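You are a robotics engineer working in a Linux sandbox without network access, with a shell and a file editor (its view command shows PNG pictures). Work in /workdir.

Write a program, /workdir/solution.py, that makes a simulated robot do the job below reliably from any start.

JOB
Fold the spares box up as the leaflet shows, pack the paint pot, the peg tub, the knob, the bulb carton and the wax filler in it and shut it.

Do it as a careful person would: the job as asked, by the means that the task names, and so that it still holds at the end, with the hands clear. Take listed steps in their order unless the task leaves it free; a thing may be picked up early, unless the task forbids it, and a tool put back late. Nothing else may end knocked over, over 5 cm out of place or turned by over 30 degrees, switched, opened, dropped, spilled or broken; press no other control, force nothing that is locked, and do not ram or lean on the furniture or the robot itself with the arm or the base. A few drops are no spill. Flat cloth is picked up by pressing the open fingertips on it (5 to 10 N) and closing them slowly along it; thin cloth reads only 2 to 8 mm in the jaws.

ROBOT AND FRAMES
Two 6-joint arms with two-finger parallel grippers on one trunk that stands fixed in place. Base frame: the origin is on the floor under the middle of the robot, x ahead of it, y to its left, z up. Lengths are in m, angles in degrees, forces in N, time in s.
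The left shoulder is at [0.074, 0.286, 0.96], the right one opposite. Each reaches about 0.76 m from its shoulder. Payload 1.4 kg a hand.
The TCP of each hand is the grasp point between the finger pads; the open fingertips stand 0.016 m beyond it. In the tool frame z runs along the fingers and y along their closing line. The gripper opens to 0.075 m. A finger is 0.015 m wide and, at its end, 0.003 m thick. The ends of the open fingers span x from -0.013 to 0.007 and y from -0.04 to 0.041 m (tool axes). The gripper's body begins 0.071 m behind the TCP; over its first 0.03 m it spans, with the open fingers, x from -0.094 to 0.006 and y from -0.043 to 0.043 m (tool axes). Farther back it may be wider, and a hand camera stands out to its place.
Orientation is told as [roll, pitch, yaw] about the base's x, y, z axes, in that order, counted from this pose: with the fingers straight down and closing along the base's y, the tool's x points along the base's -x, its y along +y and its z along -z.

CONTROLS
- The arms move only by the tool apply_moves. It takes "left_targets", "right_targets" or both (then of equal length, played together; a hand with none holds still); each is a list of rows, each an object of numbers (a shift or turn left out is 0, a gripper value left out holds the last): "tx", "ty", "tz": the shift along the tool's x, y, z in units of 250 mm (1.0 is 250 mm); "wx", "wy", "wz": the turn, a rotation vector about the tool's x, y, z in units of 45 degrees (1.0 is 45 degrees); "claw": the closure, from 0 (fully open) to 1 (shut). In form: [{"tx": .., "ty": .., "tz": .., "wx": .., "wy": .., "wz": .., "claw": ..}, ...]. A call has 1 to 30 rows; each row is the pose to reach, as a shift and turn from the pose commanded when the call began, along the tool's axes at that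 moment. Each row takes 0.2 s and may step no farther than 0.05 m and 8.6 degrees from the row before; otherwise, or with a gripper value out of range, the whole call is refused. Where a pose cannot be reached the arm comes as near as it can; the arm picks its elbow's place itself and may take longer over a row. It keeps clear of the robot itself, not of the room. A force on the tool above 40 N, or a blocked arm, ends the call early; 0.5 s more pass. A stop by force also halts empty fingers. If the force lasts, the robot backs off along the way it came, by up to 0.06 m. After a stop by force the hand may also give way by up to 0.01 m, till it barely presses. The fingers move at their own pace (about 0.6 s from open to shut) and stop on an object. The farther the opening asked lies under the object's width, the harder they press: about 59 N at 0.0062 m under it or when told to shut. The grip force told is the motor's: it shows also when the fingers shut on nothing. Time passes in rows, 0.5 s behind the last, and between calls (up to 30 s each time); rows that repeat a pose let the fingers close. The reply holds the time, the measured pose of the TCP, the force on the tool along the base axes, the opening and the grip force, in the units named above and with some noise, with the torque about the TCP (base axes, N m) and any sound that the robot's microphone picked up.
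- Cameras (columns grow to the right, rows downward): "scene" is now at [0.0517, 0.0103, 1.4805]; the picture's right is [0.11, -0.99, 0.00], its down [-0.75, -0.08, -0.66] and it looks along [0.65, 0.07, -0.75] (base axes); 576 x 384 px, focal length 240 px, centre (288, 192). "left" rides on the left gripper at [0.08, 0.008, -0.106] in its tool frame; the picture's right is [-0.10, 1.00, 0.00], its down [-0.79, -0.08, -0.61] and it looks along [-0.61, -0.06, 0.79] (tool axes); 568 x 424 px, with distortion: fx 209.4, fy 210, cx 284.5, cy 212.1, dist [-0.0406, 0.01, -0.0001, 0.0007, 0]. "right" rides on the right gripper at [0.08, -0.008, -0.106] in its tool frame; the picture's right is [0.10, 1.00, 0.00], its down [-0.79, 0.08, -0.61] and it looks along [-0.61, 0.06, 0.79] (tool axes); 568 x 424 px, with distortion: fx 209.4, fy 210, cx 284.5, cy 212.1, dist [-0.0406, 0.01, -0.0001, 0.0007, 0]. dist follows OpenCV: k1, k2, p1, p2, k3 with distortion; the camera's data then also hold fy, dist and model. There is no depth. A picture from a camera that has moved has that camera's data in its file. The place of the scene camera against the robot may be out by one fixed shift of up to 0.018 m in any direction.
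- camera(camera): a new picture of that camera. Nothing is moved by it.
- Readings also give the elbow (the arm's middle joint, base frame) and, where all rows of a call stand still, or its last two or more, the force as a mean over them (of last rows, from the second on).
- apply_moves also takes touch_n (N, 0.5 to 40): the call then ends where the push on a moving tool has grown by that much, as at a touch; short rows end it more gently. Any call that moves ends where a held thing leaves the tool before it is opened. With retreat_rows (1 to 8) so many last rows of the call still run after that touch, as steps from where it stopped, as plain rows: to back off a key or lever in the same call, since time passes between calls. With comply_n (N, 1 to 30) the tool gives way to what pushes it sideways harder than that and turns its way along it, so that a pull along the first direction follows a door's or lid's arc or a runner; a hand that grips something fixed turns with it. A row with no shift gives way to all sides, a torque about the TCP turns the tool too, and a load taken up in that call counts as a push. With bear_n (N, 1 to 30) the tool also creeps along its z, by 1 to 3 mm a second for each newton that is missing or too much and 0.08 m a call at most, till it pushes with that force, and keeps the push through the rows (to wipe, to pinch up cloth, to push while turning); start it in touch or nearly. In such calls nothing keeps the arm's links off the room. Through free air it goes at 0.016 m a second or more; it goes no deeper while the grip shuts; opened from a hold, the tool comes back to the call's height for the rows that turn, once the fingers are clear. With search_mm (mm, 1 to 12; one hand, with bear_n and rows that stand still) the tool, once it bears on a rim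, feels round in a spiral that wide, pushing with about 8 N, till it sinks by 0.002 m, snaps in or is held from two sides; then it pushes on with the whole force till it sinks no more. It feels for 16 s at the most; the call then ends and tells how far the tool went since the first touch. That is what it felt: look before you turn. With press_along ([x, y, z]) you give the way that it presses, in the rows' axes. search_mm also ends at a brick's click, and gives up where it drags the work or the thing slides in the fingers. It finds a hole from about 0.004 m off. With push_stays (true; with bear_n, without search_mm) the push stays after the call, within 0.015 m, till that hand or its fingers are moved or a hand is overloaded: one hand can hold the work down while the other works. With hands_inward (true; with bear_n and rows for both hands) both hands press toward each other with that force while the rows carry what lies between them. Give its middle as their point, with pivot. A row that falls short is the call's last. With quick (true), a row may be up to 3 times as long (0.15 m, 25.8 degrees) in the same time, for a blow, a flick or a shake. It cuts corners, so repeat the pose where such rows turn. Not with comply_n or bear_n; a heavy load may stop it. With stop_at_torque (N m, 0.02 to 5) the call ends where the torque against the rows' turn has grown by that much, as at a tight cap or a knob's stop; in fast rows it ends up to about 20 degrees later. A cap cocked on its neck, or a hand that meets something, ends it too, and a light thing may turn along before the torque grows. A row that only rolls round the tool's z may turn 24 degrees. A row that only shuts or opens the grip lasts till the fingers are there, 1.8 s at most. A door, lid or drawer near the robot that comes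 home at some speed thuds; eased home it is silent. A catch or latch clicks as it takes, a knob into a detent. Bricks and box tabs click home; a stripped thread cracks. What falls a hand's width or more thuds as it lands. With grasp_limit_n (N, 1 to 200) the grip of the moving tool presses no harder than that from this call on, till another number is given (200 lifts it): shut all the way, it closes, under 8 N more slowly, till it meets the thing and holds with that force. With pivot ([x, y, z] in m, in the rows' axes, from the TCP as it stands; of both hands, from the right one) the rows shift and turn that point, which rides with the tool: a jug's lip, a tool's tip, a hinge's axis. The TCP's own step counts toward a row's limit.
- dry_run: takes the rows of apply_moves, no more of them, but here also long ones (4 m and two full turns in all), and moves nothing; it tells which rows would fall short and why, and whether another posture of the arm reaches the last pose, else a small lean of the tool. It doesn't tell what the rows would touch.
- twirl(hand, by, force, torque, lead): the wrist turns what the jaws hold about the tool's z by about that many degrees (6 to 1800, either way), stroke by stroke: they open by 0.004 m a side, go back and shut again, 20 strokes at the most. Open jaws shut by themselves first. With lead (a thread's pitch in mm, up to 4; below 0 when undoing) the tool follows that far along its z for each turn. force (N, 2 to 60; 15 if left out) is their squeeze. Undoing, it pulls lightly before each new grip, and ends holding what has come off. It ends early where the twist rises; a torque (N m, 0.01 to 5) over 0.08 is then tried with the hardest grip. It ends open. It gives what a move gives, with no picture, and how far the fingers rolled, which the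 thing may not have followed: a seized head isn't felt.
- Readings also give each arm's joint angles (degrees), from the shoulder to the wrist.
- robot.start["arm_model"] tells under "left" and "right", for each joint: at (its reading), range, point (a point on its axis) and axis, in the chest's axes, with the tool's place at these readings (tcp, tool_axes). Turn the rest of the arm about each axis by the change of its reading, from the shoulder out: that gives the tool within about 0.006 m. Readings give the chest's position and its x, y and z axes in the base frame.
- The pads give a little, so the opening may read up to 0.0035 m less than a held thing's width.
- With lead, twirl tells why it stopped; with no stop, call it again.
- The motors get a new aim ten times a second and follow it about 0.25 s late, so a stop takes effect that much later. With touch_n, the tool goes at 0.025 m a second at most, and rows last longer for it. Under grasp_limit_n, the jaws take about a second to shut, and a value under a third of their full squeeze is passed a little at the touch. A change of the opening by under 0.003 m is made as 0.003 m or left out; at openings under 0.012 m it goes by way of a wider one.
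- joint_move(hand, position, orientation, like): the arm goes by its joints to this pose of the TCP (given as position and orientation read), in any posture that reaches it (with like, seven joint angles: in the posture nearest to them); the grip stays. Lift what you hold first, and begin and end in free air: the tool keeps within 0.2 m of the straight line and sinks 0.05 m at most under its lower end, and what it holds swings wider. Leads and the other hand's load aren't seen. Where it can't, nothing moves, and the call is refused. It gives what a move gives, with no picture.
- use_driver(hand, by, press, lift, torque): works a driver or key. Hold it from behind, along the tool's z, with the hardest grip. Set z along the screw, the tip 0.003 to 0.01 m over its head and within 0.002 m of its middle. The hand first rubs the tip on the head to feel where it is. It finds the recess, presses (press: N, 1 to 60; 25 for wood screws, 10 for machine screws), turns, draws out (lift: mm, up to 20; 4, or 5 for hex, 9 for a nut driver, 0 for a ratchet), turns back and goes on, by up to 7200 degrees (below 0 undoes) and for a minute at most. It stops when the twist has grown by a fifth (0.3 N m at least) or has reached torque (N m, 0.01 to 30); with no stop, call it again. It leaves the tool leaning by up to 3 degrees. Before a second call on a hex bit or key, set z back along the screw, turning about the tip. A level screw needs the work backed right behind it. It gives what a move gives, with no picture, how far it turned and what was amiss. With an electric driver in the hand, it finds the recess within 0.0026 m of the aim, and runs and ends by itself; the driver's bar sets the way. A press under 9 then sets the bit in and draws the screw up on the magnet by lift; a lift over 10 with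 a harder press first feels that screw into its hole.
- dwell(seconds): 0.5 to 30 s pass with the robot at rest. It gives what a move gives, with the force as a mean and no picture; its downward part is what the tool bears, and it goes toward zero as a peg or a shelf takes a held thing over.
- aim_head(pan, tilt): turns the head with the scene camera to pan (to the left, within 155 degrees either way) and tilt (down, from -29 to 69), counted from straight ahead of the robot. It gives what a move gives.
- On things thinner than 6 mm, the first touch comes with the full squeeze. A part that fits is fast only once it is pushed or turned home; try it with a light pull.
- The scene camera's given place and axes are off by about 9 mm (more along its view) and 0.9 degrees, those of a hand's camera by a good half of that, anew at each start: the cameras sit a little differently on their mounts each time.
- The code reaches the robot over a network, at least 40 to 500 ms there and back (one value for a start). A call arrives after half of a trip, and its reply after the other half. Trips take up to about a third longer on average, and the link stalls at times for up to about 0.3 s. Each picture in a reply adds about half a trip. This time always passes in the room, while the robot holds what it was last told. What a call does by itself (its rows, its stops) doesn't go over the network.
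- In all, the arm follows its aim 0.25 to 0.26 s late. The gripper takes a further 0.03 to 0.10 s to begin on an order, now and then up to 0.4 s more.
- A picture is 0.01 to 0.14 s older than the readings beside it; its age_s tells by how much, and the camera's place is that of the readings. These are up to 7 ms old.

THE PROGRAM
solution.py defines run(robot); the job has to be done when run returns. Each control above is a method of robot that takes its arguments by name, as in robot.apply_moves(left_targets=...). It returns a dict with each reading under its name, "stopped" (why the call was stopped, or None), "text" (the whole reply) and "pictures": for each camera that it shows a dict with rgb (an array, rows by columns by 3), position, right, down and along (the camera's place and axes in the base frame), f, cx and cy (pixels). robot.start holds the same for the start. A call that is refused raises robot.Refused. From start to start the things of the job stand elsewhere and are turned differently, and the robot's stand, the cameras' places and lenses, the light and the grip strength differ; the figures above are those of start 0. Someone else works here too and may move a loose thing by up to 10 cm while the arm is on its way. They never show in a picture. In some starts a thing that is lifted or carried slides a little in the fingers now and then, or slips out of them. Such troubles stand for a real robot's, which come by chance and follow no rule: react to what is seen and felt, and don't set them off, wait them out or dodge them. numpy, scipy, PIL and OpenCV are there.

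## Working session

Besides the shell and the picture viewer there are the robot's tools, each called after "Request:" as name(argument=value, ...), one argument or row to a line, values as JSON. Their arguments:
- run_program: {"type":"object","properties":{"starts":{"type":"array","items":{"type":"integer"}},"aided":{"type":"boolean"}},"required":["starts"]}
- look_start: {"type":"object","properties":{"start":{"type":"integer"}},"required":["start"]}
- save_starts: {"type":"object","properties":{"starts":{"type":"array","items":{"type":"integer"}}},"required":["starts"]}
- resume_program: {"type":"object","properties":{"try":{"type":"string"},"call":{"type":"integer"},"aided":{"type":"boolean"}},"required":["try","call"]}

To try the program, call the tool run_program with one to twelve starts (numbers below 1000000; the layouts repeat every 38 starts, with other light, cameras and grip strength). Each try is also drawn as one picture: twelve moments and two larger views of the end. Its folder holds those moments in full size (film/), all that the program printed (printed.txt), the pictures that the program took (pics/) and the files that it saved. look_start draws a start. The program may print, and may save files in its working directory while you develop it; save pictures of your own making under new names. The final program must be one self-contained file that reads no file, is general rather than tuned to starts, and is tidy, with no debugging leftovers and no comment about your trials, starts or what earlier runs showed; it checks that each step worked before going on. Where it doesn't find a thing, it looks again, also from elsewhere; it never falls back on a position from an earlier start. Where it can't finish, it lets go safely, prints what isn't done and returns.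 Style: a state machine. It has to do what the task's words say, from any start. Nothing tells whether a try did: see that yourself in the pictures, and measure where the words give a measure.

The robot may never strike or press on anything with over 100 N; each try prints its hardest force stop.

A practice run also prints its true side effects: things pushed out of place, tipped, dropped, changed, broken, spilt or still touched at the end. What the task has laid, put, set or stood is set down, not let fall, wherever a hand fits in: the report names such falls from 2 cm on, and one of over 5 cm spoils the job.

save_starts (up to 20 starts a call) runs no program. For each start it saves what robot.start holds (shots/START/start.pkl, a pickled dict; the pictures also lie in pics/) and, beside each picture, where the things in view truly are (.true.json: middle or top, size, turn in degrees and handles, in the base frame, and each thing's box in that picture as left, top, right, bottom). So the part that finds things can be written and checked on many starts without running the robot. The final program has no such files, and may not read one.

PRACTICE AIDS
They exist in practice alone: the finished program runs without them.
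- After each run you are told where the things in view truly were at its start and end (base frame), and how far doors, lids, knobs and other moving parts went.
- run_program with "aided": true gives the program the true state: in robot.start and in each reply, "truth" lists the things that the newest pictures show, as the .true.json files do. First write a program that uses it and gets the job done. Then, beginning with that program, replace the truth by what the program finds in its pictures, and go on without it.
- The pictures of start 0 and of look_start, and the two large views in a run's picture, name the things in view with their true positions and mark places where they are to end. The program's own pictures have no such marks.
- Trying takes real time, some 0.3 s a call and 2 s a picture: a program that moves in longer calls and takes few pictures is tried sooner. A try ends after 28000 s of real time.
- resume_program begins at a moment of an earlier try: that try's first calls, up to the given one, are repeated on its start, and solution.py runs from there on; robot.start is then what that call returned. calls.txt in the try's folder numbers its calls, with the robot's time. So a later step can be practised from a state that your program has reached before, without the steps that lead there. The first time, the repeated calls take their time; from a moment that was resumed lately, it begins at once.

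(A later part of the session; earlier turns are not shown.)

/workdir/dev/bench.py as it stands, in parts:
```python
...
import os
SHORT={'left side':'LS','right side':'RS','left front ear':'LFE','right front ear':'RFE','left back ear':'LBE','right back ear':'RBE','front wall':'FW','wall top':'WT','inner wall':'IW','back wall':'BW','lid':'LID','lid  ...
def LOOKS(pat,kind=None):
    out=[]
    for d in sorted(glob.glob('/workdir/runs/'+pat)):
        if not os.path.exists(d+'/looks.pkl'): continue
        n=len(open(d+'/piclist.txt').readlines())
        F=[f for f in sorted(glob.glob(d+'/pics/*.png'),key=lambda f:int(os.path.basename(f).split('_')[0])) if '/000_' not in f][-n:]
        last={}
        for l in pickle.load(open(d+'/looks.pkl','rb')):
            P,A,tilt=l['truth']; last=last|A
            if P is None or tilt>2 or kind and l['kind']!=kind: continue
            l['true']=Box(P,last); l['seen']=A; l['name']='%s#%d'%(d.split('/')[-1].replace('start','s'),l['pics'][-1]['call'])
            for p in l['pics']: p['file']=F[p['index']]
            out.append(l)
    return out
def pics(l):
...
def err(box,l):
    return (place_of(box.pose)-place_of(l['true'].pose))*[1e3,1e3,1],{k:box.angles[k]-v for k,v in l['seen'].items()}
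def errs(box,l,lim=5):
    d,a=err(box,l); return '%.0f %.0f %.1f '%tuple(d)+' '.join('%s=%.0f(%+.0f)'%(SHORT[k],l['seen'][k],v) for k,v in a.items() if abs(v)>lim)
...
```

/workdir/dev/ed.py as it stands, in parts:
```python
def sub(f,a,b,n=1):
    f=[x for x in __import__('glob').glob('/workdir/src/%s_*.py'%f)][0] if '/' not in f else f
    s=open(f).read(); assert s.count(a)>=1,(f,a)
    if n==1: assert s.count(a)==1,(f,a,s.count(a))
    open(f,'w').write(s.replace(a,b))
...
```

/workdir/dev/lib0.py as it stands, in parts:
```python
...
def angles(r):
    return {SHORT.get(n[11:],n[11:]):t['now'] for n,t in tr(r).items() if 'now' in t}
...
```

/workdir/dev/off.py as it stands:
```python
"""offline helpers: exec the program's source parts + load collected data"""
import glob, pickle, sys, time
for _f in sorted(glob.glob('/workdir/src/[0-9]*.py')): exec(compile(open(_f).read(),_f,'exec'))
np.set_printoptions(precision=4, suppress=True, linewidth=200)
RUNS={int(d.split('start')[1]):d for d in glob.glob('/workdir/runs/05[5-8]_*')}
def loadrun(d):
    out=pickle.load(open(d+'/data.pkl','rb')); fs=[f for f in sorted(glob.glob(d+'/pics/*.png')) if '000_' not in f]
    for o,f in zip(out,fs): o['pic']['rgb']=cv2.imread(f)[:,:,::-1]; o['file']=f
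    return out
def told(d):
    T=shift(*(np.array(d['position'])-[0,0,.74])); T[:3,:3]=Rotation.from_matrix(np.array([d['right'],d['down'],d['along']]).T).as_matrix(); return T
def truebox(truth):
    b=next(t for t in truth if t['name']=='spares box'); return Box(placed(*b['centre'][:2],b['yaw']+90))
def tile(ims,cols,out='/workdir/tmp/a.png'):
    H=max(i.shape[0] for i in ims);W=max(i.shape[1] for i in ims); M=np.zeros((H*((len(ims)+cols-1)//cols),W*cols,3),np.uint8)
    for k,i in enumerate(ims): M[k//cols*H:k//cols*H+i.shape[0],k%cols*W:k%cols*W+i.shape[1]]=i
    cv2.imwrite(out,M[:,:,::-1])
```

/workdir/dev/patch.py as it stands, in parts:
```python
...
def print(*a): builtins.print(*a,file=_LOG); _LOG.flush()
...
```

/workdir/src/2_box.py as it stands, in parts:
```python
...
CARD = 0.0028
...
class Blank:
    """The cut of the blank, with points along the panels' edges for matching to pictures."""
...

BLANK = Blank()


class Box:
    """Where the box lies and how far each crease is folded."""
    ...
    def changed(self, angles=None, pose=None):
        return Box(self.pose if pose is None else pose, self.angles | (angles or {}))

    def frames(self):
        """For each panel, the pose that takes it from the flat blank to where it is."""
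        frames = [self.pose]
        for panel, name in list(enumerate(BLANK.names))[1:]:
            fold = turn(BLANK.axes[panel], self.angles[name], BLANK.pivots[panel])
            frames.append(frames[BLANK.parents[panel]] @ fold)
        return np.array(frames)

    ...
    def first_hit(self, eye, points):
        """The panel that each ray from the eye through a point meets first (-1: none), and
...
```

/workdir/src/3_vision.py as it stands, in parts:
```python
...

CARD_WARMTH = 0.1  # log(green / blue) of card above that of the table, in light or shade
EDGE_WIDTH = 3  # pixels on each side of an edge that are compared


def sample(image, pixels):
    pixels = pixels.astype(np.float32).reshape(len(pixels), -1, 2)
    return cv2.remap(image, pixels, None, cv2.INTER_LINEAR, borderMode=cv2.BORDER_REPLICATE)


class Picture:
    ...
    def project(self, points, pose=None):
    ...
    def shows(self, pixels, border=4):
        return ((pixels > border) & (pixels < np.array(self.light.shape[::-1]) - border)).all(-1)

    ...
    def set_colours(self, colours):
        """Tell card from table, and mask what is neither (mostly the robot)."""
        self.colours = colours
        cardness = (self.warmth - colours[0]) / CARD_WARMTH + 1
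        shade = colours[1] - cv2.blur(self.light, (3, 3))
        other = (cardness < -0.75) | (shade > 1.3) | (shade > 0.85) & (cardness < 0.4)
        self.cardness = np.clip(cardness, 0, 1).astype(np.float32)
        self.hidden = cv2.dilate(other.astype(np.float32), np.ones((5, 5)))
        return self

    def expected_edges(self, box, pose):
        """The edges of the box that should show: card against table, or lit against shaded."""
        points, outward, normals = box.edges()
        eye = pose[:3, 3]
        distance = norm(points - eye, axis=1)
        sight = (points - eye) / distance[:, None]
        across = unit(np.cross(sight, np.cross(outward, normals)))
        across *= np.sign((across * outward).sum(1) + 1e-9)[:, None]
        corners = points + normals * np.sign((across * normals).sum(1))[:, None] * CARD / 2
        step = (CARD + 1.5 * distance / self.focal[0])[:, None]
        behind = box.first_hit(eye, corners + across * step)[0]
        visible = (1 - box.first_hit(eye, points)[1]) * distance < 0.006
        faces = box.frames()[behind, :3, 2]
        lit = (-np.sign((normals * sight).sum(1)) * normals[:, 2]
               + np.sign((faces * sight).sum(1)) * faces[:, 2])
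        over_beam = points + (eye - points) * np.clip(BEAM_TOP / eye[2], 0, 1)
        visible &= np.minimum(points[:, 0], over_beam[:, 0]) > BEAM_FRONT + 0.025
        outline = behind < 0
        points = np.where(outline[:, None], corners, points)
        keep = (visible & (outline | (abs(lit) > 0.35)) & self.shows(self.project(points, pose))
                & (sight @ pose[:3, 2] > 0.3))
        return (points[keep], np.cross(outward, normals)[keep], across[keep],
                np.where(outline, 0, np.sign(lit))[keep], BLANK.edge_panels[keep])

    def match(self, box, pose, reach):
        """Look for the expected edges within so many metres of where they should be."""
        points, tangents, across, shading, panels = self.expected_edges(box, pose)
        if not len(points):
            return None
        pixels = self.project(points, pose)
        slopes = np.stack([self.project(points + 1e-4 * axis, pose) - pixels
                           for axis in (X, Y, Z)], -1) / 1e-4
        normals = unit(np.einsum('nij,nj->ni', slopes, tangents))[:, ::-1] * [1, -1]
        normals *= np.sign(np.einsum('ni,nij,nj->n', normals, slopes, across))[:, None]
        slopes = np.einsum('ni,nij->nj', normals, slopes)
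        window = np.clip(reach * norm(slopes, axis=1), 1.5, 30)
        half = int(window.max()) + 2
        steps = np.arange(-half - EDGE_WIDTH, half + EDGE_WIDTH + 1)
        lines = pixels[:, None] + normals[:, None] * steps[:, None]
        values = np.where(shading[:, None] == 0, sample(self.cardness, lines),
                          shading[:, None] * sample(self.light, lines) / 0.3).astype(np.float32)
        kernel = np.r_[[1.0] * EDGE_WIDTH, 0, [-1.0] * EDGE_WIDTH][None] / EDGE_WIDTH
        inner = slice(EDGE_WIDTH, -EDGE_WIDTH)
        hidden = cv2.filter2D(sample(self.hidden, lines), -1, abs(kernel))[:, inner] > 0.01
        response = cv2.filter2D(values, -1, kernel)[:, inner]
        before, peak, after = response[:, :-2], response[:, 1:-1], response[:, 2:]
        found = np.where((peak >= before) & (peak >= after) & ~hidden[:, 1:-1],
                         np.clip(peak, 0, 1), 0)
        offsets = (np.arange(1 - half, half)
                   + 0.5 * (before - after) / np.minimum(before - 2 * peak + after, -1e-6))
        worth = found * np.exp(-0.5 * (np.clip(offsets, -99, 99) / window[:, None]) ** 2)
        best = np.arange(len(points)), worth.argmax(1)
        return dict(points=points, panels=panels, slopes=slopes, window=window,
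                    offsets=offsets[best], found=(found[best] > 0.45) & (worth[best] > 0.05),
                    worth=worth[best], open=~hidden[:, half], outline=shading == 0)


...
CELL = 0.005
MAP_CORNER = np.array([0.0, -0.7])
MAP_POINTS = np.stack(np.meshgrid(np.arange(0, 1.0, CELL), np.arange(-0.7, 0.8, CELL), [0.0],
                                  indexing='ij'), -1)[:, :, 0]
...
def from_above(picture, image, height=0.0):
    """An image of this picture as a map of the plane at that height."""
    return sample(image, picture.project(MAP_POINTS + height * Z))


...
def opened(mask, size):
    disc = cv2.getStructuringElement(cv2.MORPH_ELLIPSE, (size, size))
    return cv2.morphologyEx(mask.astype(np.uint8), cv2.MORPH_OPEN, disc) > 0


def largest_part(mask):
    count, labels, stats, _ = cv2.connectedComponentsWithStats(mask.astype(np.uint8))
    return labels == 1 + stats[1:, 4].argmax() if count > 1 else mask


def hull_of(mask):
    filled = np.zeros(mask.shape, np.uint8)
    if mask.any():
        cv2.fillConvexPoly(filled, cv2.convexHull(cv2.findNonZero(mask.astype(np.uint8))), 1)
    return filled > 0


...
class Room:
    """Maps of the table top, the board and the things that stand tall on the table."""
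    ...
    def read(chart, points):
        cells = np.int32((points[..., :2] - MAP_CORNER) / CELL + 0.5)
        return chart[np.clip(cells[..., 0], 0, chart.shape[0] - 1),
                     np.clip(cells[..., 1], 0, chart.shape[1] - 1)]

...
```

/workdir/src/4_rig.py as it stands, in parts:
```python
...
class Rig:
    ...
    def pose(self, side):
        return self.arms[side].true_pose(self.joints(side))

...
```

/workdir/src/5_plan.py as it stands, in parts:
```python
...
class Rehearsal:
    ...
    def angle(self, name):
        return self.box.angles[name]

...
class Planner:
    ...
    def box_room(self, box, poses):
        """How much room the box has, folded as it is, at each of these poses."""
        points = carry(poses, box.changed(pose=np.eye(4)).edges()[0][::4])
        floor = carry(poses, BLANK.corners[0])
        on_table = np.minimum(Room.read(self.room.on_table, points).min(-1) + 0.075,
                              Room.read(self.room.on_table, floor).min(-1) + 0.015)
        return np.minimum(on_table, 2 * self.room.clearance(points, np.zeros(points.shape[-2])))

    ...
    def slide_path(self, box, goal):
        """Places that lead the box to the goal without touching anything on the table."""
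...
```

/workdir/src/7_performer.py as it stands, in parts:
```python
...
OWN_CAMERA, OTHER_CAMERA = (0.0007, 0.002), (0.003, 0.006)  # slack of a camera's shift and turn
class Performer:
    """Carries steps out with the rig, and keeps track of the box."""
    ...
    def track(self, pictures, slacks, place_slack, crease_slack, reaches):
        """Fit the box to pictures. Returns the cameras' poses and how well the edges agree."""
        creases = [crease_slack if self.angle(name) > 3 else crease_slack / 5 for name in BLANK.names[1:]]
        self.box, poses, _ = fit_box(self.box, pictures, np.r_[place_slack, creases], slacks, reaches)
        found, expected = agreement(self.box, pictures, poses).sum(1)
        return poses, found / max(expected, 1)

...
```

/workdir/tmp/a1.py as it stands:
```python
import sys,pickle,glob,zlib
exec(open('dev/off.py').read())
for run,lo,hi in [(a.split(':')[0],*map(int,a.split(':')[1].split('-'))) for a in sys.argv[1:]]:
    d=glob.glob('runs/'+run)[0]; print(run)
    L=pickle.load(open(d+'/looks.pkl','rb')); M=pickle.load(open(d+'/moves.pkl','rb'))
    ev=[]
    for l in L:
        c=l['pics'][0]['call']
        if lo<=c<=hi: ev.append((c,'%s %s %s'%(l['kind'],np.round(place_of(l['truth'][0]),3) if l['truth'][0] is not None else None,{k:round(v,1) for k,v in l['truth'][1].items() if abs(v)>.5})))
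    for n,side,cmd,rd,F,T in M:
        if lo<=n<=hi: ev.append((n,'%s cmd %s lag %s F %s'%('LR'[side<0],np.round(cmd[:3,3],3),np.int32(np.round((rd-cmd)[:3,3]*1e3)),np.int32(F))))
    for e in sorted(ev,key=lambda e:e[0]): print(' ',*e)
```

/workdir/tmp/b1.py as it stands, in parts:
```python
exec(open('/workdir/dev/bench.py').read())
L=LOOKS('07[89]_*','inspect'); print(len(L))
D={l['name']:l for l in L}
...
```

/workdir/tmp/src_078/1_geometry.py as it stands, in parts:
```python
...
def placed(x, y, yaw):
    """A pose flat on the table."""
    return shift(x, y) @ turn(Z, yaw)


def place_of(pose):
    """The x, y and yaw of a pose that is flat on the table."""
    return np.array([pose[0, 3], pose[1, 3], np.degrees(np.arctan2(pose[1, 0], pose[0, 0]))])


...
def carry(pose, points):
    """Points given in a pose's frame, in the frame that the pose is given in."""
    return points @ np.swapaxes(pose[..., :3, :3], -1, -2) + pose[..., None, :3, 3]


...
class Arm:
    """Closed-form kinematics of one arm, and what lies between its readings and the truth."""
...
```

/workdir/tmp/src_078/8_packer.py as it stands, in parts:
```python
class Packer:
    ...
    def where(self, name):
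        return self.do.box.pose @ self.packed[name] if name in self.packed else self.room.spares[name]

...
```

View /workdir/tmp/a.png

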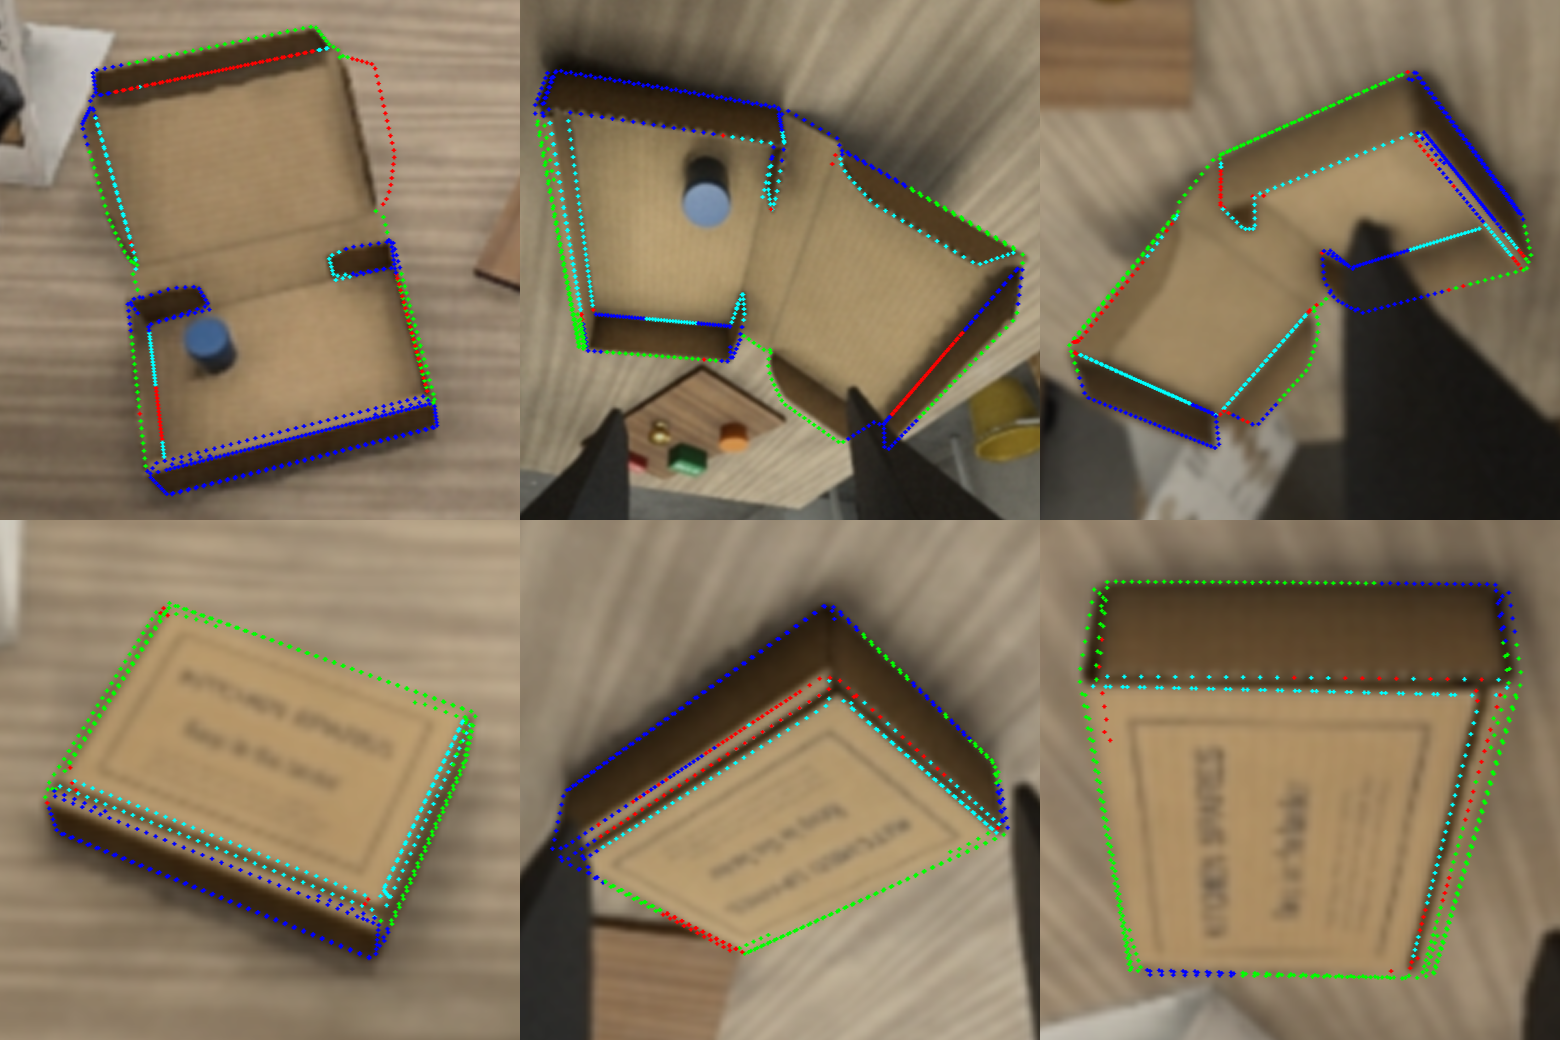

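```bash
cd /workdir && cat > tmp/b2.py <<'E'
exec(open('/workdir/dev/bench.py').read())
import matplotlib; matplotlib.use('Agg'); import matplotlib.pyplot as plt
L=[l for l in LOOKS('07[89]_*','inspect') if l['true'].angles['back wall']>20]
rng=np.random.default_rng(0); rng.shuffle(L); fig,ax=plt.subplots(3,4,figsize=(15,10)); ax=ax.ravel(); k=0
for l in L[:6]:
    P=pics(l); box=l['true']
    for p in P[:2]:
        H,W=p.light.shape; v,u=np.mgrid[:H,:W]; uv=np.c_[u.ravel(),v.ravel()].astype(np.float32)
        K=np.array([[p.focal[0],0,p.centre[0]],[0,p.focal[1],p.centre[1]],[0,0,1]]); xy=cv2.undistortPoints(uv[:,None],K,np.array(p.distortion))[:,0]
        rays=np.c_[xy,np.ones(len(xy))]@p.pose[:3,:3].T; eye=p.pose[:3,3]; G=eye+rays*(eye[2]/np.maximum(-rays[:,2:],.05))
        hit=box.first_hit(eye,G)[0].reshape(H,W); near=(norm(G[:,:2]-carry(box.pose,np.array([[.05,0,0]]))[0,:2],axis=1)<.22).reshape(H,W)&(G[:,0].reshape(H,W)>.22)
        er=lambda m,n=5: cv2.erode(np.uint8(m),np.ones((n,n)))>0
        c=(p.warmth-p.colours[0])/CARD_WARMTH+1; sh=p.colours[1]-p.light
        for m,col in ((er((hit<0)&near&~p.fingers),'g'),(er((hit>=0)&~p.fingers),'r'),(er(p.fingers,15)&(v>100),'k')):
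            i=rng.choice(np.flatnonzero(m),min(1500,m.sum())) if m.any() else []; ax[k].plot(sh.flat[i],c.flat[i],col+'.',ms=1.5)
        ax[k].axis([-.5,2.7,-3.5,5]); ax[k].set_title(l['name']+str(p.side)); ax[k].grid(); k+=1
plt.tight_layout(); plt.savefig('tmp/a.png',dpi=80)
E
python3 tmp/b2.py
```

```text
Traceback (most recent call last):
  File "/workdir/tmp/b2.py", line 2, in <module>
    import matplotlib; matplotlib.use('Agg'); import matplotlib.pyplot as plt
    ^^^^^^^^^^^^^^^^^
ModuleNotFoundError: No module named 'matplotlib'
```

View /workdir/tmp/a.png

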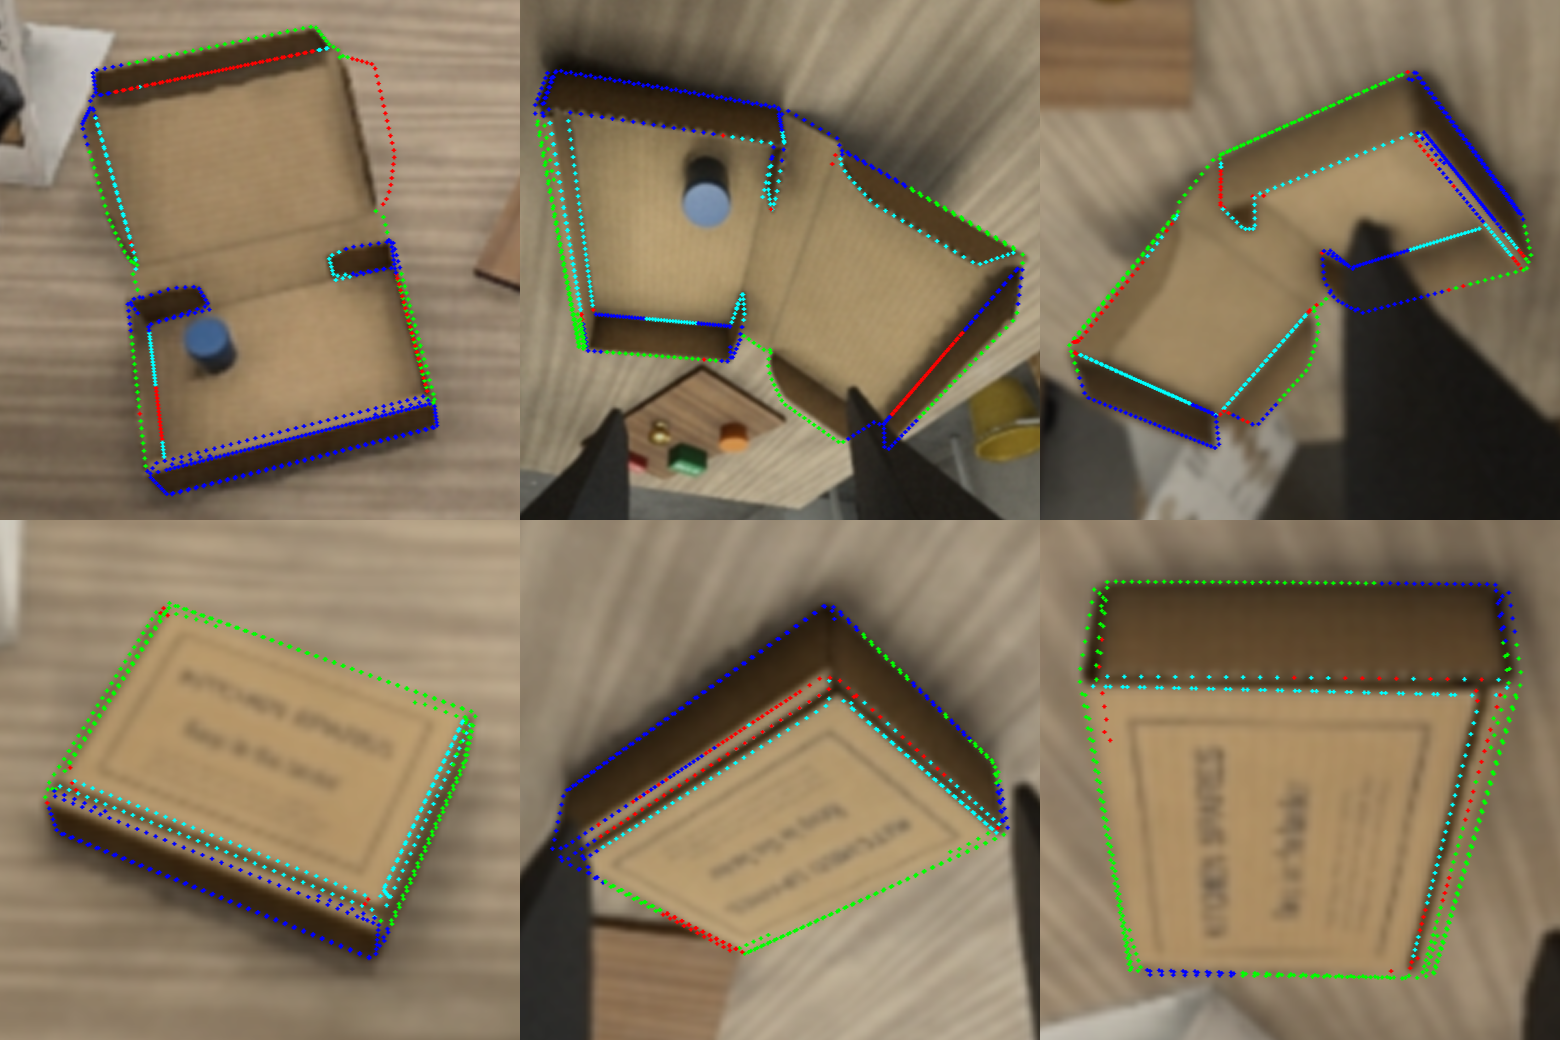

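```bash
cd /workdir && python3 - <<'E'
s=open('tmp/b2.py').read()
s=s.replace("import matplotlib; matplotlib.use('Agg'); import matplotlib.pyplot as plt\n","").replace("fig,ax=plt.subplots(3,4,figsize=(15,10)); ax=ax.ravel(); k=0","ims=[]")
s=s[:s.index("        for m,col in")]+'''        im=np.full((270,300,3),255,np.uint8); f=lambda s,c:(np.int32(np.clip((s+.5)/3.2*300,0,299)),np.int32(np.clip((5-c)*30,0,269)))
        for t in range(-3,5): im[f(0,t)[1]]=200 if t else 120
        for t in (0,.5,1,1.5,2): im[:,f(t,0)[0]]=200
        for m,col in ((er((hit<0)&near&~p.fingers),(0,160,0)),(er((hit>=0)&~p.fingers),(255,0,0)),(er(p.fingers,15)&(v>100),(0,0,0))):
            if m.any(): i=rng.choice(np.flatnonzero(m),min(3000,m.sum())); x,y=f(sh.flat[i],c.flat[i]); im[y,x]=col
        cv2.putText(im,l['name']+str(p.side),(3,12),0,.4,(0,0,255)); ims.append(im)
tile(ims,4)
'''
open('tmp/b2.py','w').write(s)
E
python3 tmp/b2.py
```

```text
(no output)
```

View /workdir/tmp/a.png

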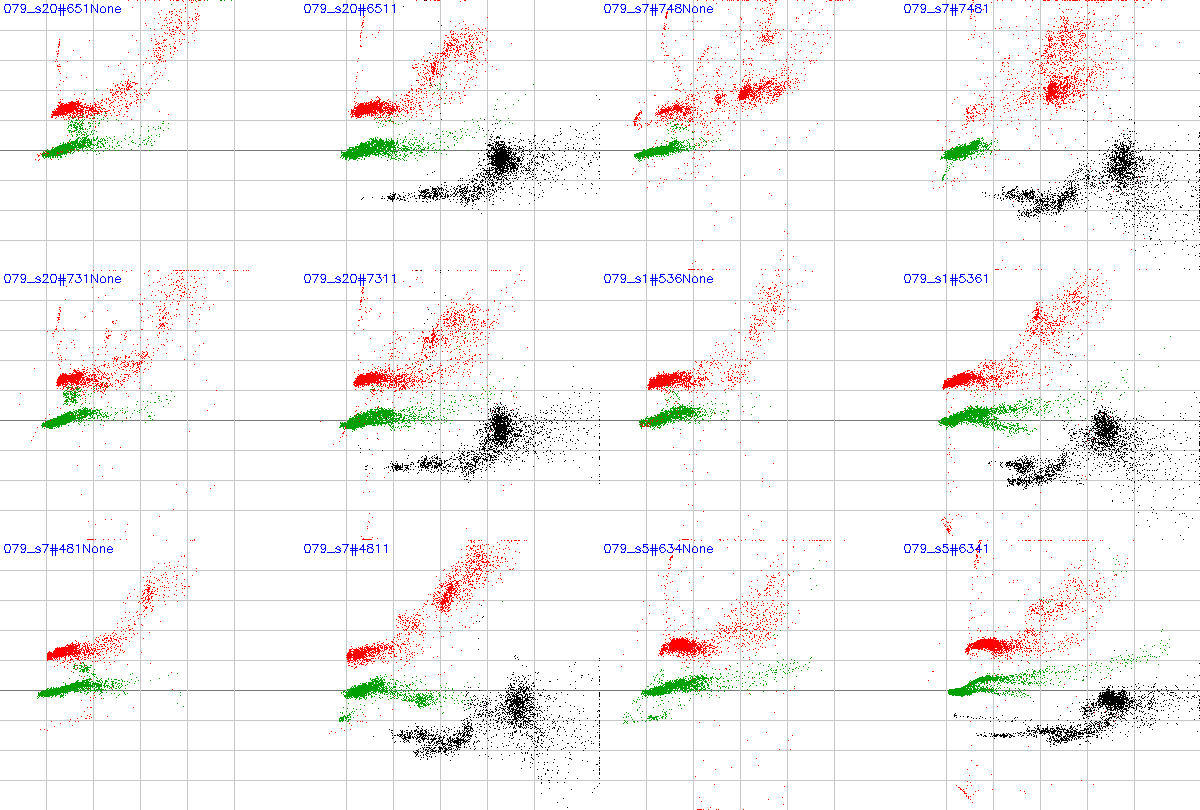

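```bash
cd /workdir && cat > tmp/b3.py <<'E'
exec(open('/workdir/dev/bench.py').read())
for s in (0,1,3,5,7,12,15,19,20,23,31,36):
    last=None; out=[]
    for l in LOOKS('079_start%d'%s,'inspect'):
        l['pics']=l['pics'][:1]; p=pics(l)[0]
        r=from_above(p,p.redness,.012)-p.colours[2]; li=from_above(p,p.light,.012)-p.colours[1]
        m=hull_of(largest_part(opened((r>.03)&(r<.25)&(li>-.9)&(MAP_POINTS[...,0]>.22)&(MAP_POINTS[...,0]<.8)&(MAP_POINTS[...,1]<.1)&(l['true'].first_hit(p.pose[:3,3],MAP_POINTS.reshape(-1,3))[0].reshape(r.shape)<0),5)))
        c=MAP_POINTS[m].mean(0)[:2]
        if last is None or norm(c-last)>.015: out.append('%s(%.3f %.3f a%d)'%(l['name'].split('#')[1],*c,m.sum())); last=c
    print(s,*out)
E
python3 tmp/b3.py
```

```text
0 45(0.497 -0.281 a1928)
1 46(0.505 -0.108 a1866) 269(0.483 -0.148 a1867)
3 45(0.554 -0.139 a1908)
5 46(0.645 -0.115 a1913) 707(0.663 -0.202 a282) 789(0.649 -0.119 a1855)
7 44(0.360 -0.340 a1808)
12 45(0.549 -0.085 a1847)
15 45(0.540 -0.262 a1109) 182(0.531 -0.245 a853) 315(0.537 -0.259 a1044) 780(0.571 -0.273 a1452)
19 46(0.544 -0.081 a1912)
20 44(0.537 -0.039 a1858)
23 44(0.441 -0.279 a1591)
31 45(0.418 -0.239 a1854)
36 45(0.624 -0.097 a1732)
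```

```bash
cd /workdir && dev/pic 079_start1 255-269 -c 4 -s 0.7; python3 tmp/a1.py 079_start1:257-268 | cut -c1-110;  awk '$1>=255&&$1<=269' runs/079_start1/piclist.txt | tr '\n' ' '
```

```text
079_start1
  258 L cmd [0.366 0.362 0.075] lag [ 3 -2  4] F [0 0 0]
  259 look [ 0.35   0.237 -6.93 ] {'left front ear': 81.2, 'left side': 75.5, 'front wall': 0.7, 'left back ea
  261 L cmd [0.377 0.347 0.023] lag [2 1 2] F [0 0 0]
  262 L cmd [0.377 0.347 0.023] lag [1 0 1] F [0 0 1]
  263 L cmd [0.383 0.354 0.021] lag [9 8 3] F [-1  0  0]
  264 L cmd [0.383 0.354 0.021] lag [0 2 1] F [0 0 0]
  265 L cmd [0.384 0.374 0.073] lag [-3 -1 -4] F [ 0  0 -2]
  266 L cmd [0.373 0.297 0.274] lag [ 1  0 -2] F [1 0 0]
  267 inspect [  0.301   0.284 -43.99 ] {'left front ear': 81.2, 'left side': 78.3, 'left back ear': 81.6, 'ri
255 scene 256 left 257 right 259 left 260 scene 267 scene 268 left 269 right 
```

View /workdir/tmp/a.png

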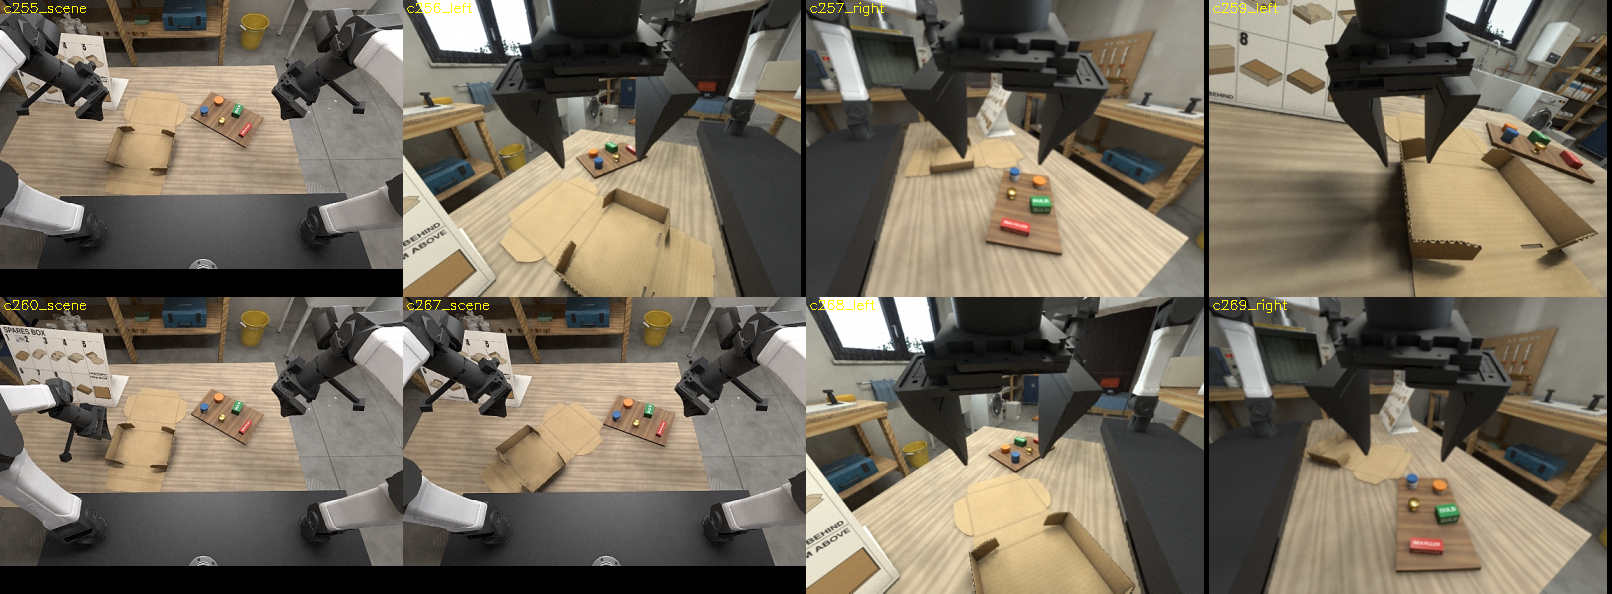

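```bash
cd /workdir && cat >> dev/bench.py <<'E'
def state(run,call):
    import zlib,types,__main__
    S=pickle.loads(zlib.decompress(open('/workdir/runs/%s/state_%03d.pkl'%(run,call),'rb').read()))
    rig=types.SimpleNamespace(**S['rig'],arms={s:Arm(s) for s in (1,-1)})
    for s in rig.arms: rig.arms[s].__dict__.update(S['arms'][s])
    room=Room.__new__(Room); room.__dict__=S['room']
    return S,Planner(rig,room),Box(*S['box'])
def mapview(room,boxes=(),pic=None,s=4):
    im=np.uint8(np.clip(from_above(pic,pic.rgb),0,255)) if pic else np.full(MAP_POINTS.shape[:2]+(3,),200,np.uint8)
    im=cv2.resize(im,None,fx=s,fy=s); px=lambda P:np.int32(((P[:,:2]-MAP_CORNER)/CELL+.5)[:,::-1]*s)
    for m,c in ((room.board,(255,0,0)),(room.to_tall<0,(0,0,255)),(room.on_table>0,(0,160,0))):
        cv2.drawContours(im,cv2.findContours(cv2.resize(np.uint8(m),None,fx=s,fy=s),0,1)[0],-1,c,1)
    for b in boxes: cv2.polylines(im,[px(carry(f,c)) for f,c in zip(b.frames(),BLANK.corners)],1,(0,0,0))
    return np.ascontiguousarray(im[20*s:170*s,50*s:270*s][::-1,::-1])
E
cat > tmp/b4.py <<'E'
exec(open('/workdir/dev/bench.py').read())
S,pl,box=state('079_start1',257)
path=pl.slide_path(box,np.array([.289,.28,-48])); print(np.c_[path,pl.box_room(box,placed(*path.T))][::2])
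l=[l for l in LOOKS('079_start1','inspect') if l['name'].endswith('#257')][0]
tile([mapview(pl.room,[box.changed(pose=placed(*p)) for p in path[::4]],pics(l)[0])],1)
E
python3 tmp/b4.py
```

```text
[[  0.3507   0.237   -6.8751   0.057 ]
 [  0.3352   0.2478 -11.1563   0.035 ]
 [  0.3197   0.2585 -15.4375   0.025 ]
 [  0.3042   0.2693 -19.7188   0.037 ]
 [  0.2887   0.28   -24.       0.065 ]
 [  0.2888   0.28   -30.       0.015 ]
 [  0.2888   0.28   -36.       0.017 ]
 [  0.2889   0.28   -42.       0.023 ]
 [  0.289    0.28   -48.       0.031 ]]
```

View /workdir/tmp/a.png

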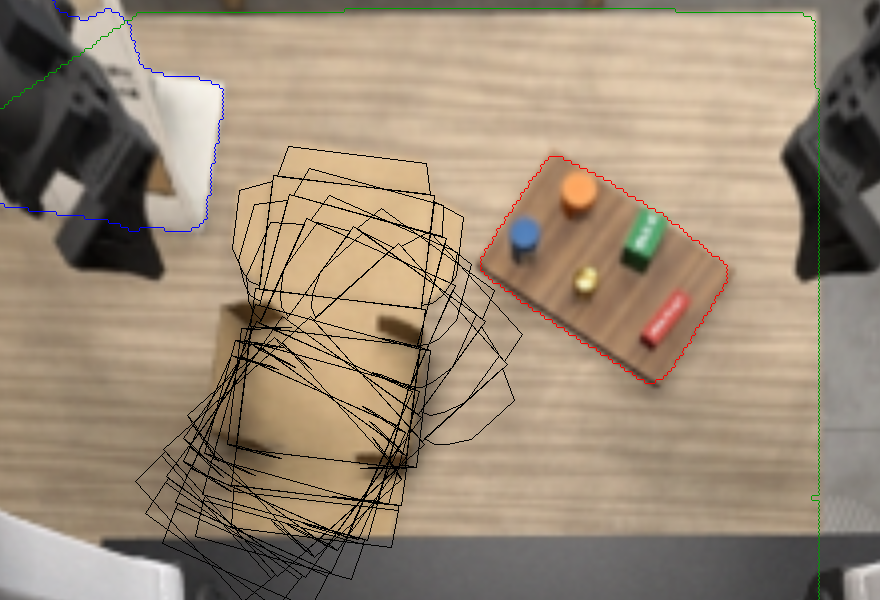

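```bash
cd /workdir && cp -r src tmp/src_079 && sed -i "s/l\['true'\]=Box(P,last)/l['true']=Box(P,l['before'][1]|A)/" dev/bench.py && cat dev/ed.py && cat > tmp/b5.py <<'E'
# bench: python3 tmp/b5.py kind [k=v ...]
exec(open('/workdir/dev/bench.py').read())
import multiprocessing as mp, types, collections
V=dict(a.split('=') for a in sys.argv[2:]); V={k:eval(v) for k,v in V.items()}; globals().update(V)
L=[l for l in LOOKS(V.get('pat','07[89]_*'),sys.argv[1]) if max(l['true'].angles.values())>=V.get('least',20)][::V.get('every',2)]
def one(i):
    l=L[i]; P=pics(l); rng=np.random.default_rng(i); t=l['true']
    tray=t.angles['inner wall']>95
    b=Box(placed(*place_of(t.pose)+rng.normal(size=3)*([.006,.006,2] if sys.argv[1]=='inspect' else [.003,.003,1])),{k:v+rng.normal()*3*(v>3 and not(tray and k in TRAY)) for k,v in t.angles.items()})
    if tray: b=b.changed(TRAY)
    do=Performer(None,None,b)
    if sys.argv[1]=='inspect': poses,ag=do.track(P,[OTHER_CAMERA]*3,(.02,.02,6),8,(.03,.02,.012,.006,.003))
    else: poses,ag=do.track(P,(OWN_CAMERA,OTHER_CAMERA),(.006,.006,2),5,(.012,.008,.005,.003,.003))
    return do.box.pose,do.box.angles,ag
if 'TRAY' not in globals(): TRAY={}
with mp.Pool(2) as pool: R=pool.map(one,range(len(L)))
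def stage(l):
    a=l['true'].angles; return 'lid' if a['lid']>30 else 'back' if a['back wall']>20 else 'tray' if a['inner wall']>90 else 'early'
G=collections.defaultdict(list); A=collections.defaultdict(list); bad=[]
for l,(p,a,ag) in zip(L,R):
    b=Box(p,a); d,e=err(b,l); d=np.r_[t_:=(d[:2]@l['true'].pose[:2,:2]),d[2]]; G[stage(l)].append(np.r_[d,ag])
    for k,v in e.items():
        if l['seen'][k]>5: A[SHORT[k].lstrip('LR') if len(SHORT[k])>1 and k!='lid' else SHORT[k]].append(v)
    bad.append((max(abs(d[:2]).max()/4,abs(d[2])/1.5,max(map(abs,e.values()))/8),l['name'],errs(b,l),ag))
for k,v in G.items(): v=np.array(v); print('%-5s n=%d bias %.1f %.1f %.1f sd %.1f %.1f %.1f max %.0f %.0f %.1f agree %.2f min %.2f'%(k,len(v),*v[:,:3].mean(0),*v[:,:3].std(0),*abs(v[:,:3]).max(0),v[:,3].mean(),v[:,3].min()))
print('  '.join('%s %+.1f/%.1f/%.0f'%(k,np.mean(v),np.std(v),np.abs(v).max()) for k,v in A.items()))
for b in sorted(bad)[::-1][:V.get('show',4)]: print(' ',b[1],b[2],'%.2f'%b[3])
E
export OMP_NUM_THREADS=1; time python3 tmp/b5.py inspect
```

```text
def sub(f,a,b,n=1):
    f=[x for x in __import__('glob').glob('/workdir/src/%s_*.py'%f)][0] if '/' not in f else f
    s=open(f).read(); assert s.count(a)>=1,(f,a)
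    if n==1: assert s.count(a)==1,(f,a,s.count(a))
    open(f,'w').write(s.replace(a,b))
def between(f,a,b,new):
    f=[x for x in __import__('glob').glob('/workdir/src/%s_*.py'%f)][0] if '/' not in f else f
    s=open(f).read(); assert s.count(a)==1,(f,a,s.count(a)); i=s.index(a); j=s.index(b,i+1) if b else len(s)
    open(f,'w').write(s[:i]+new+s[j:])
tray  n=43 bias -1.1 -0.3 -0.0 sd 1.4 1.9 0.4 max 5 5 0.9 agree 0.86 min 0.76
back  n=28 bias -5.2 -0.3 0.0 sd 4.3 1.4 0.3 max 17 4 0.7 agree 0.78 min 0.68
lid   n=5 bias -4.5 -0.4 -0.7 sd 4.3 3.4 0.3 max 10 6 1.1 agree 0.73 min 0.52
early n=50 bias -1.3 -0.9 -0.0 sd 1.2 1.6 0.3 max 4 5 0.5 agree 0.86 min 0.79
WT -4.1/7.4/22  IW -2.4/4.6/14  FW +0.2/5.0/19  FE -1.8/3.7/11  TK -5.4/8.0/24  S -1.8/2.3/14  BE +0.6/4.8/27  W -1.3/3.4/14  LID +1.1/4.4/7  BW -1.5/2.0/6
  078_s14#710 -16 -6 0.1 WT=78(-10) IW=101(-14) FW=90(+19) LBE=85(-27) 0.68
  078_s14#668 -16 -6 0.1 WT=78(-11) IW=101(-14) FW=90(+19) LBE=85(-21) 0.68
  079_s3#623 -10 -0 0.5 FW=90(+15) WT=78(-6) IW=101(-11) TK=70(-24) 0.80
  079_s5#484 -1 -2 -0.7 WT=80(-22) 0.79
real	0m9.170s
user	0m16.826s
sys	0m0.703s
```

```bash
cd /workdir && python3 - <<'E'
exec(open('dev/ed.py').read())
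sub('3',"""CARD_WARMTH = 0.1  # log(green / blue) of card above that of the table, in light or shade
""","""CARD_WARMTH = 0.1  # log(green / blue) of card above that of the table
KS,KO,KD,KL,KZ,KC,KB,KM=.55,-.75,.4,0,.015,1,0,1
""")
sub('3',"""        cardness = (self.warmth - colours[0]) / CARD_WARMTH + 1
        shade = colours[1] - cv2.blur(self.light, (3, 3))
        other = (cardness < -0.75) | (shade > 1.3) | (shade > 0.85) & (cardness < 0.4)
        self.cardness = np.clip(cardness, 0, 1).astype(np.float32)
""","""        shade = np.maximum(colours[1] - self.light, 0)
        cardness = (self.warmth - colours[0]) / CARD_WARMTH + 1 - KS * shade + KB
        smooth = cv2.blur(cardness, (3, 3))
        other = (smooth < KO) | (cv2.blur(shade, (3, 3)) > 1.1) & (smooth < KD)
        self.cardness = np.clip(cardness, 0, 1).astype(np.float32)
""")
sub('3',"""        lit = (-np.sign((normals * sight).sum(1)) * normals[:, 2]
               + np.sign((faces * sight).sum(1)) * faces[:, 2])
""","""        lit = (-np.sign((normals * sight).sum(1)) * normals[:, 2]
               - np.where(behind < 0, 1, -np.sign((faces * sight).sum(1)) * faces[:, 2]))
""")
sub('3',"""        keep = (visible & (outline | (abs(lit) > 0.35)) & self.shows(self.project(points, pose))
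                & (sight @ pose[:3, 2] > 0.3))
        return (points[keep], np.cross(outward, normals)[keep], across[keep],
                np.where(outline, 0, np.sign(lit))[keep], BLANK.edge_panels[keep])
""","""        keep = (visible & (outline | (abs(lit) > 0.35)) & self.shows(self.project(points, pose))
                & (sight @ pose[:3, 2] > 0.3))
        beyond = carry(inv(box.frames()[behind]), corners[:, None])[:, 0, 2]
        keep &= outline | (abs(beyond - CARD / 2) > 0.006) | bool(KC)
        shading = np.where(outline, KL * (lit < -0.5) * (points[:, 2] > KZ) * -1, np.sign(lit))
        return (points[keep], np.cross(outward, normals)[keep], across[keep], outline[keep],
                shading[keep], BLANK.edge_panels[keep])
""")
sub('3',"points, tangents, across, shading, panels = self","points, tangents, across, outline, shading, panels = self")
sub('3',"""        values = np.where(shading[:, None] == 0, sample(self.cardness, lines),
                          shading[:, None] * sample(self.light, lines) / 0.3).astype(np.float32)
""","""        values = (outline[:, None] * sample(self.cardness, lines)
                  + shading[:, None] * sample(self.light, lines) / 0.3).astype(np.float32)
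""")
sub('3',"outline=shading == 0)","outline=outline)")
sub('7',"""        creases = [crease_slack if self.angle(name) > 3 else crease_slack / 5 for name in BLANK.names[1:]]
""","""        locked = TRAY if self.angle('inner wall') == TRAY['inner wall'] else {}
        creases = [1e-3 if name in locked else crease_slack if self.angle(name) > 3 else crease_slack / 5
                   for name in BLANK.names[1:]]
""")
sub('7',"self.angle('inner wall') == TRAY['inner wall']","abs(self.angle('inner wall') - TRAY['inner wall']) < 0.1")
sub('2',"""BLANK = Blank()
""","""BLANK = Blank()
TRAY = {'front wall': 90, 'wall top': 79, 'inner wall': 100.5, 'left side': 89, 'right side': 89,
        'left front ear': 90, 'right front ear': 90}  # as they lock when the tabs click home
""")
E
export OMP_NUM_THREADS=1; for v in "" "KL=.25" "KC=0" "KS=.3" "KS=.8 KO=-1"; do echo "--- $v"; python3 tmp/b5.py inspect show=0 $v; done
```

```text
--- 
tray  n=43 bias -2.4 0.6 -0.2 sd 1.9 2.0 0.3 max 6 5 0.7 agree 0.86 min 0.78
back  n=28 bias -2.4 1.0 -0.3 sd 1.3 2.0 0.3 max 4 4 0.7 agree 0.78 min 0.73
lid   n=5 bias -4.5 -1.3 -0.5 sd 1.2 3.0 0.2 max 7 5 0.7 agree 0.76 min 0.64
early n=50 bias -0.8 0.1 -0.1 sd 1.1 1.5 0.3 max 4 5 0.6 agree 0.87 min 0.80
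WT -0.2/0.8/2  IW +0.7/0.8/2  FW +0.4/0.3/1  FE -0.9/1.5/6  TK -2.0/3.1/9  S -0.3/0.7/3  BE +0.6/1.6/6  W -0.0/2.2/9  LID +0.9/3.8/7  BW -1.6/1.0/3
--- KL=.25
tray  n=43 bias -2.5 0.6 -0.2 sd 1.9 1.9 0.3 max 6 5 0.7 agree 0.87 min 0.79
back  n=28 bias -2.6 1.0 -0.3 sd 1.2 1.9 0.3 max 4 4 0.8 agree 0.79 min 0.73
lid   n=5 bias -4.6 -1.5 -0.5 sd 1.3 3.2 0.2 max 7 5 0.7 agree 0.76 min 0.64
early n=50 bias -1.0 0.1 -0.1 sd 1.2 1.6 0.3 max 4 5 0.7 agree 0.87 min 0.80
WT -0.2/0.8/2  IW +0.7/0.8/2  FW +0.4/0.3/1  FE -0.9/1.5/6  TK -1.8/3.5/9  S -0.4/0.9/3  BE +0.7/1.6/6  W -0.2/2.2/9  LID +1.3/4.1/7  BW -1.6/1.1/4
--- KC=0
tray  n=43 bias -2.2 0.2 -0.1 sd 1.8 2.0 0.3 max 5 5 0.7 agree 0.86 min 0.80
back  n=28 bias -4.3 0.0 -0.3 sd 1.8 1.8 0.3 max 8 3 0.9 agree 0.83 min 0.77
lid   n=5 bias -4.2 -2.0 -0.5 sd 0.2 1.4 0.3 max 4 4 0.8 agree 0.82 min 0.66
early n=50 bias -1.1 -0.2 -0.1 sd 1.2 1.4 0.3 max 3 5 0.6 agree 0.90 min 0.83
WT -0.2/0.8/2  IW +0.7/0.8/2  FW +0.5/0.3/1  FE -0.8/1.4/5  TK +0.6/1.3/5  S -0.2/0.6/2  BE +0.7/1.5/5  W +0.1/2.5/9  LID +1.2/3.7/7  BW -0.8/0.3/1
--- KS=.3
tray  n=43 bias -3.0 0.4 -0.1 sd 2.1 2.3 0.3 max 7 6 0.6 agree 0.86 min 0.78
back  n=28 bias -3.1 0.6 -0.2 sd 1.0 2.1 0.3 max 5 4 0.6 agree 0.78 min 0.70
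lid   n=5 bias -5.5 -1.7 -0.5 sd 0.6 2.1 0.2 max 6 4 0.8 agree 0.76 min 0.65
early n=50 bias -1.5 -0.3 -0.1 sd 1.2 1.6 0.3 max 4 5 0.6 agree 0.86 min 0.76
WT -0.2/0.8/2  IW +0.7/0.8/2  FW +0.5/0.3/2  FE -0.7/1.3/6  TK -1.9/2.8/8  S -0.4/0.8/3  BE +0.4/1.5/6  W -0.4/3.0/14  LID +2.2/3.2/8  BW -1.7/0.4/3
--- KS=.8 KO=-1
tray  n=43 bias -1.8 0.9 -0.2 sd 1.8 1.9 0.3 max 5 5 0.7 agree 0.86 min 0.77
back  n=28 bias -1.6 1.5 -0.3 sd 1.6 1.9 0.4 max 4 5 0.8 agree 0.78 min 0.73
lid   n=5 bias -3.6 -1.2 -0.5 sd 1.6 3.2 0.2 max 7 5 0.7 agree 0.76 min 0.63
early n=50 bias -0.2 0.5 -0.1 sd 1.1 1.6 0.3 max 3 4 0.7 agree 0.88 min 0.81
WT -0.2/0.8/2  IW +0.7/0.8/2  FW +0.4/0.4/2  FE -1.2/1.7/5  TK -2.1/3.6/10  S -0.2/0.7/3  BE +0.7/1.6/5  W +0.3/1.9/6  LID +0.5/3.5/5  BW -1.6/1.2/4
```

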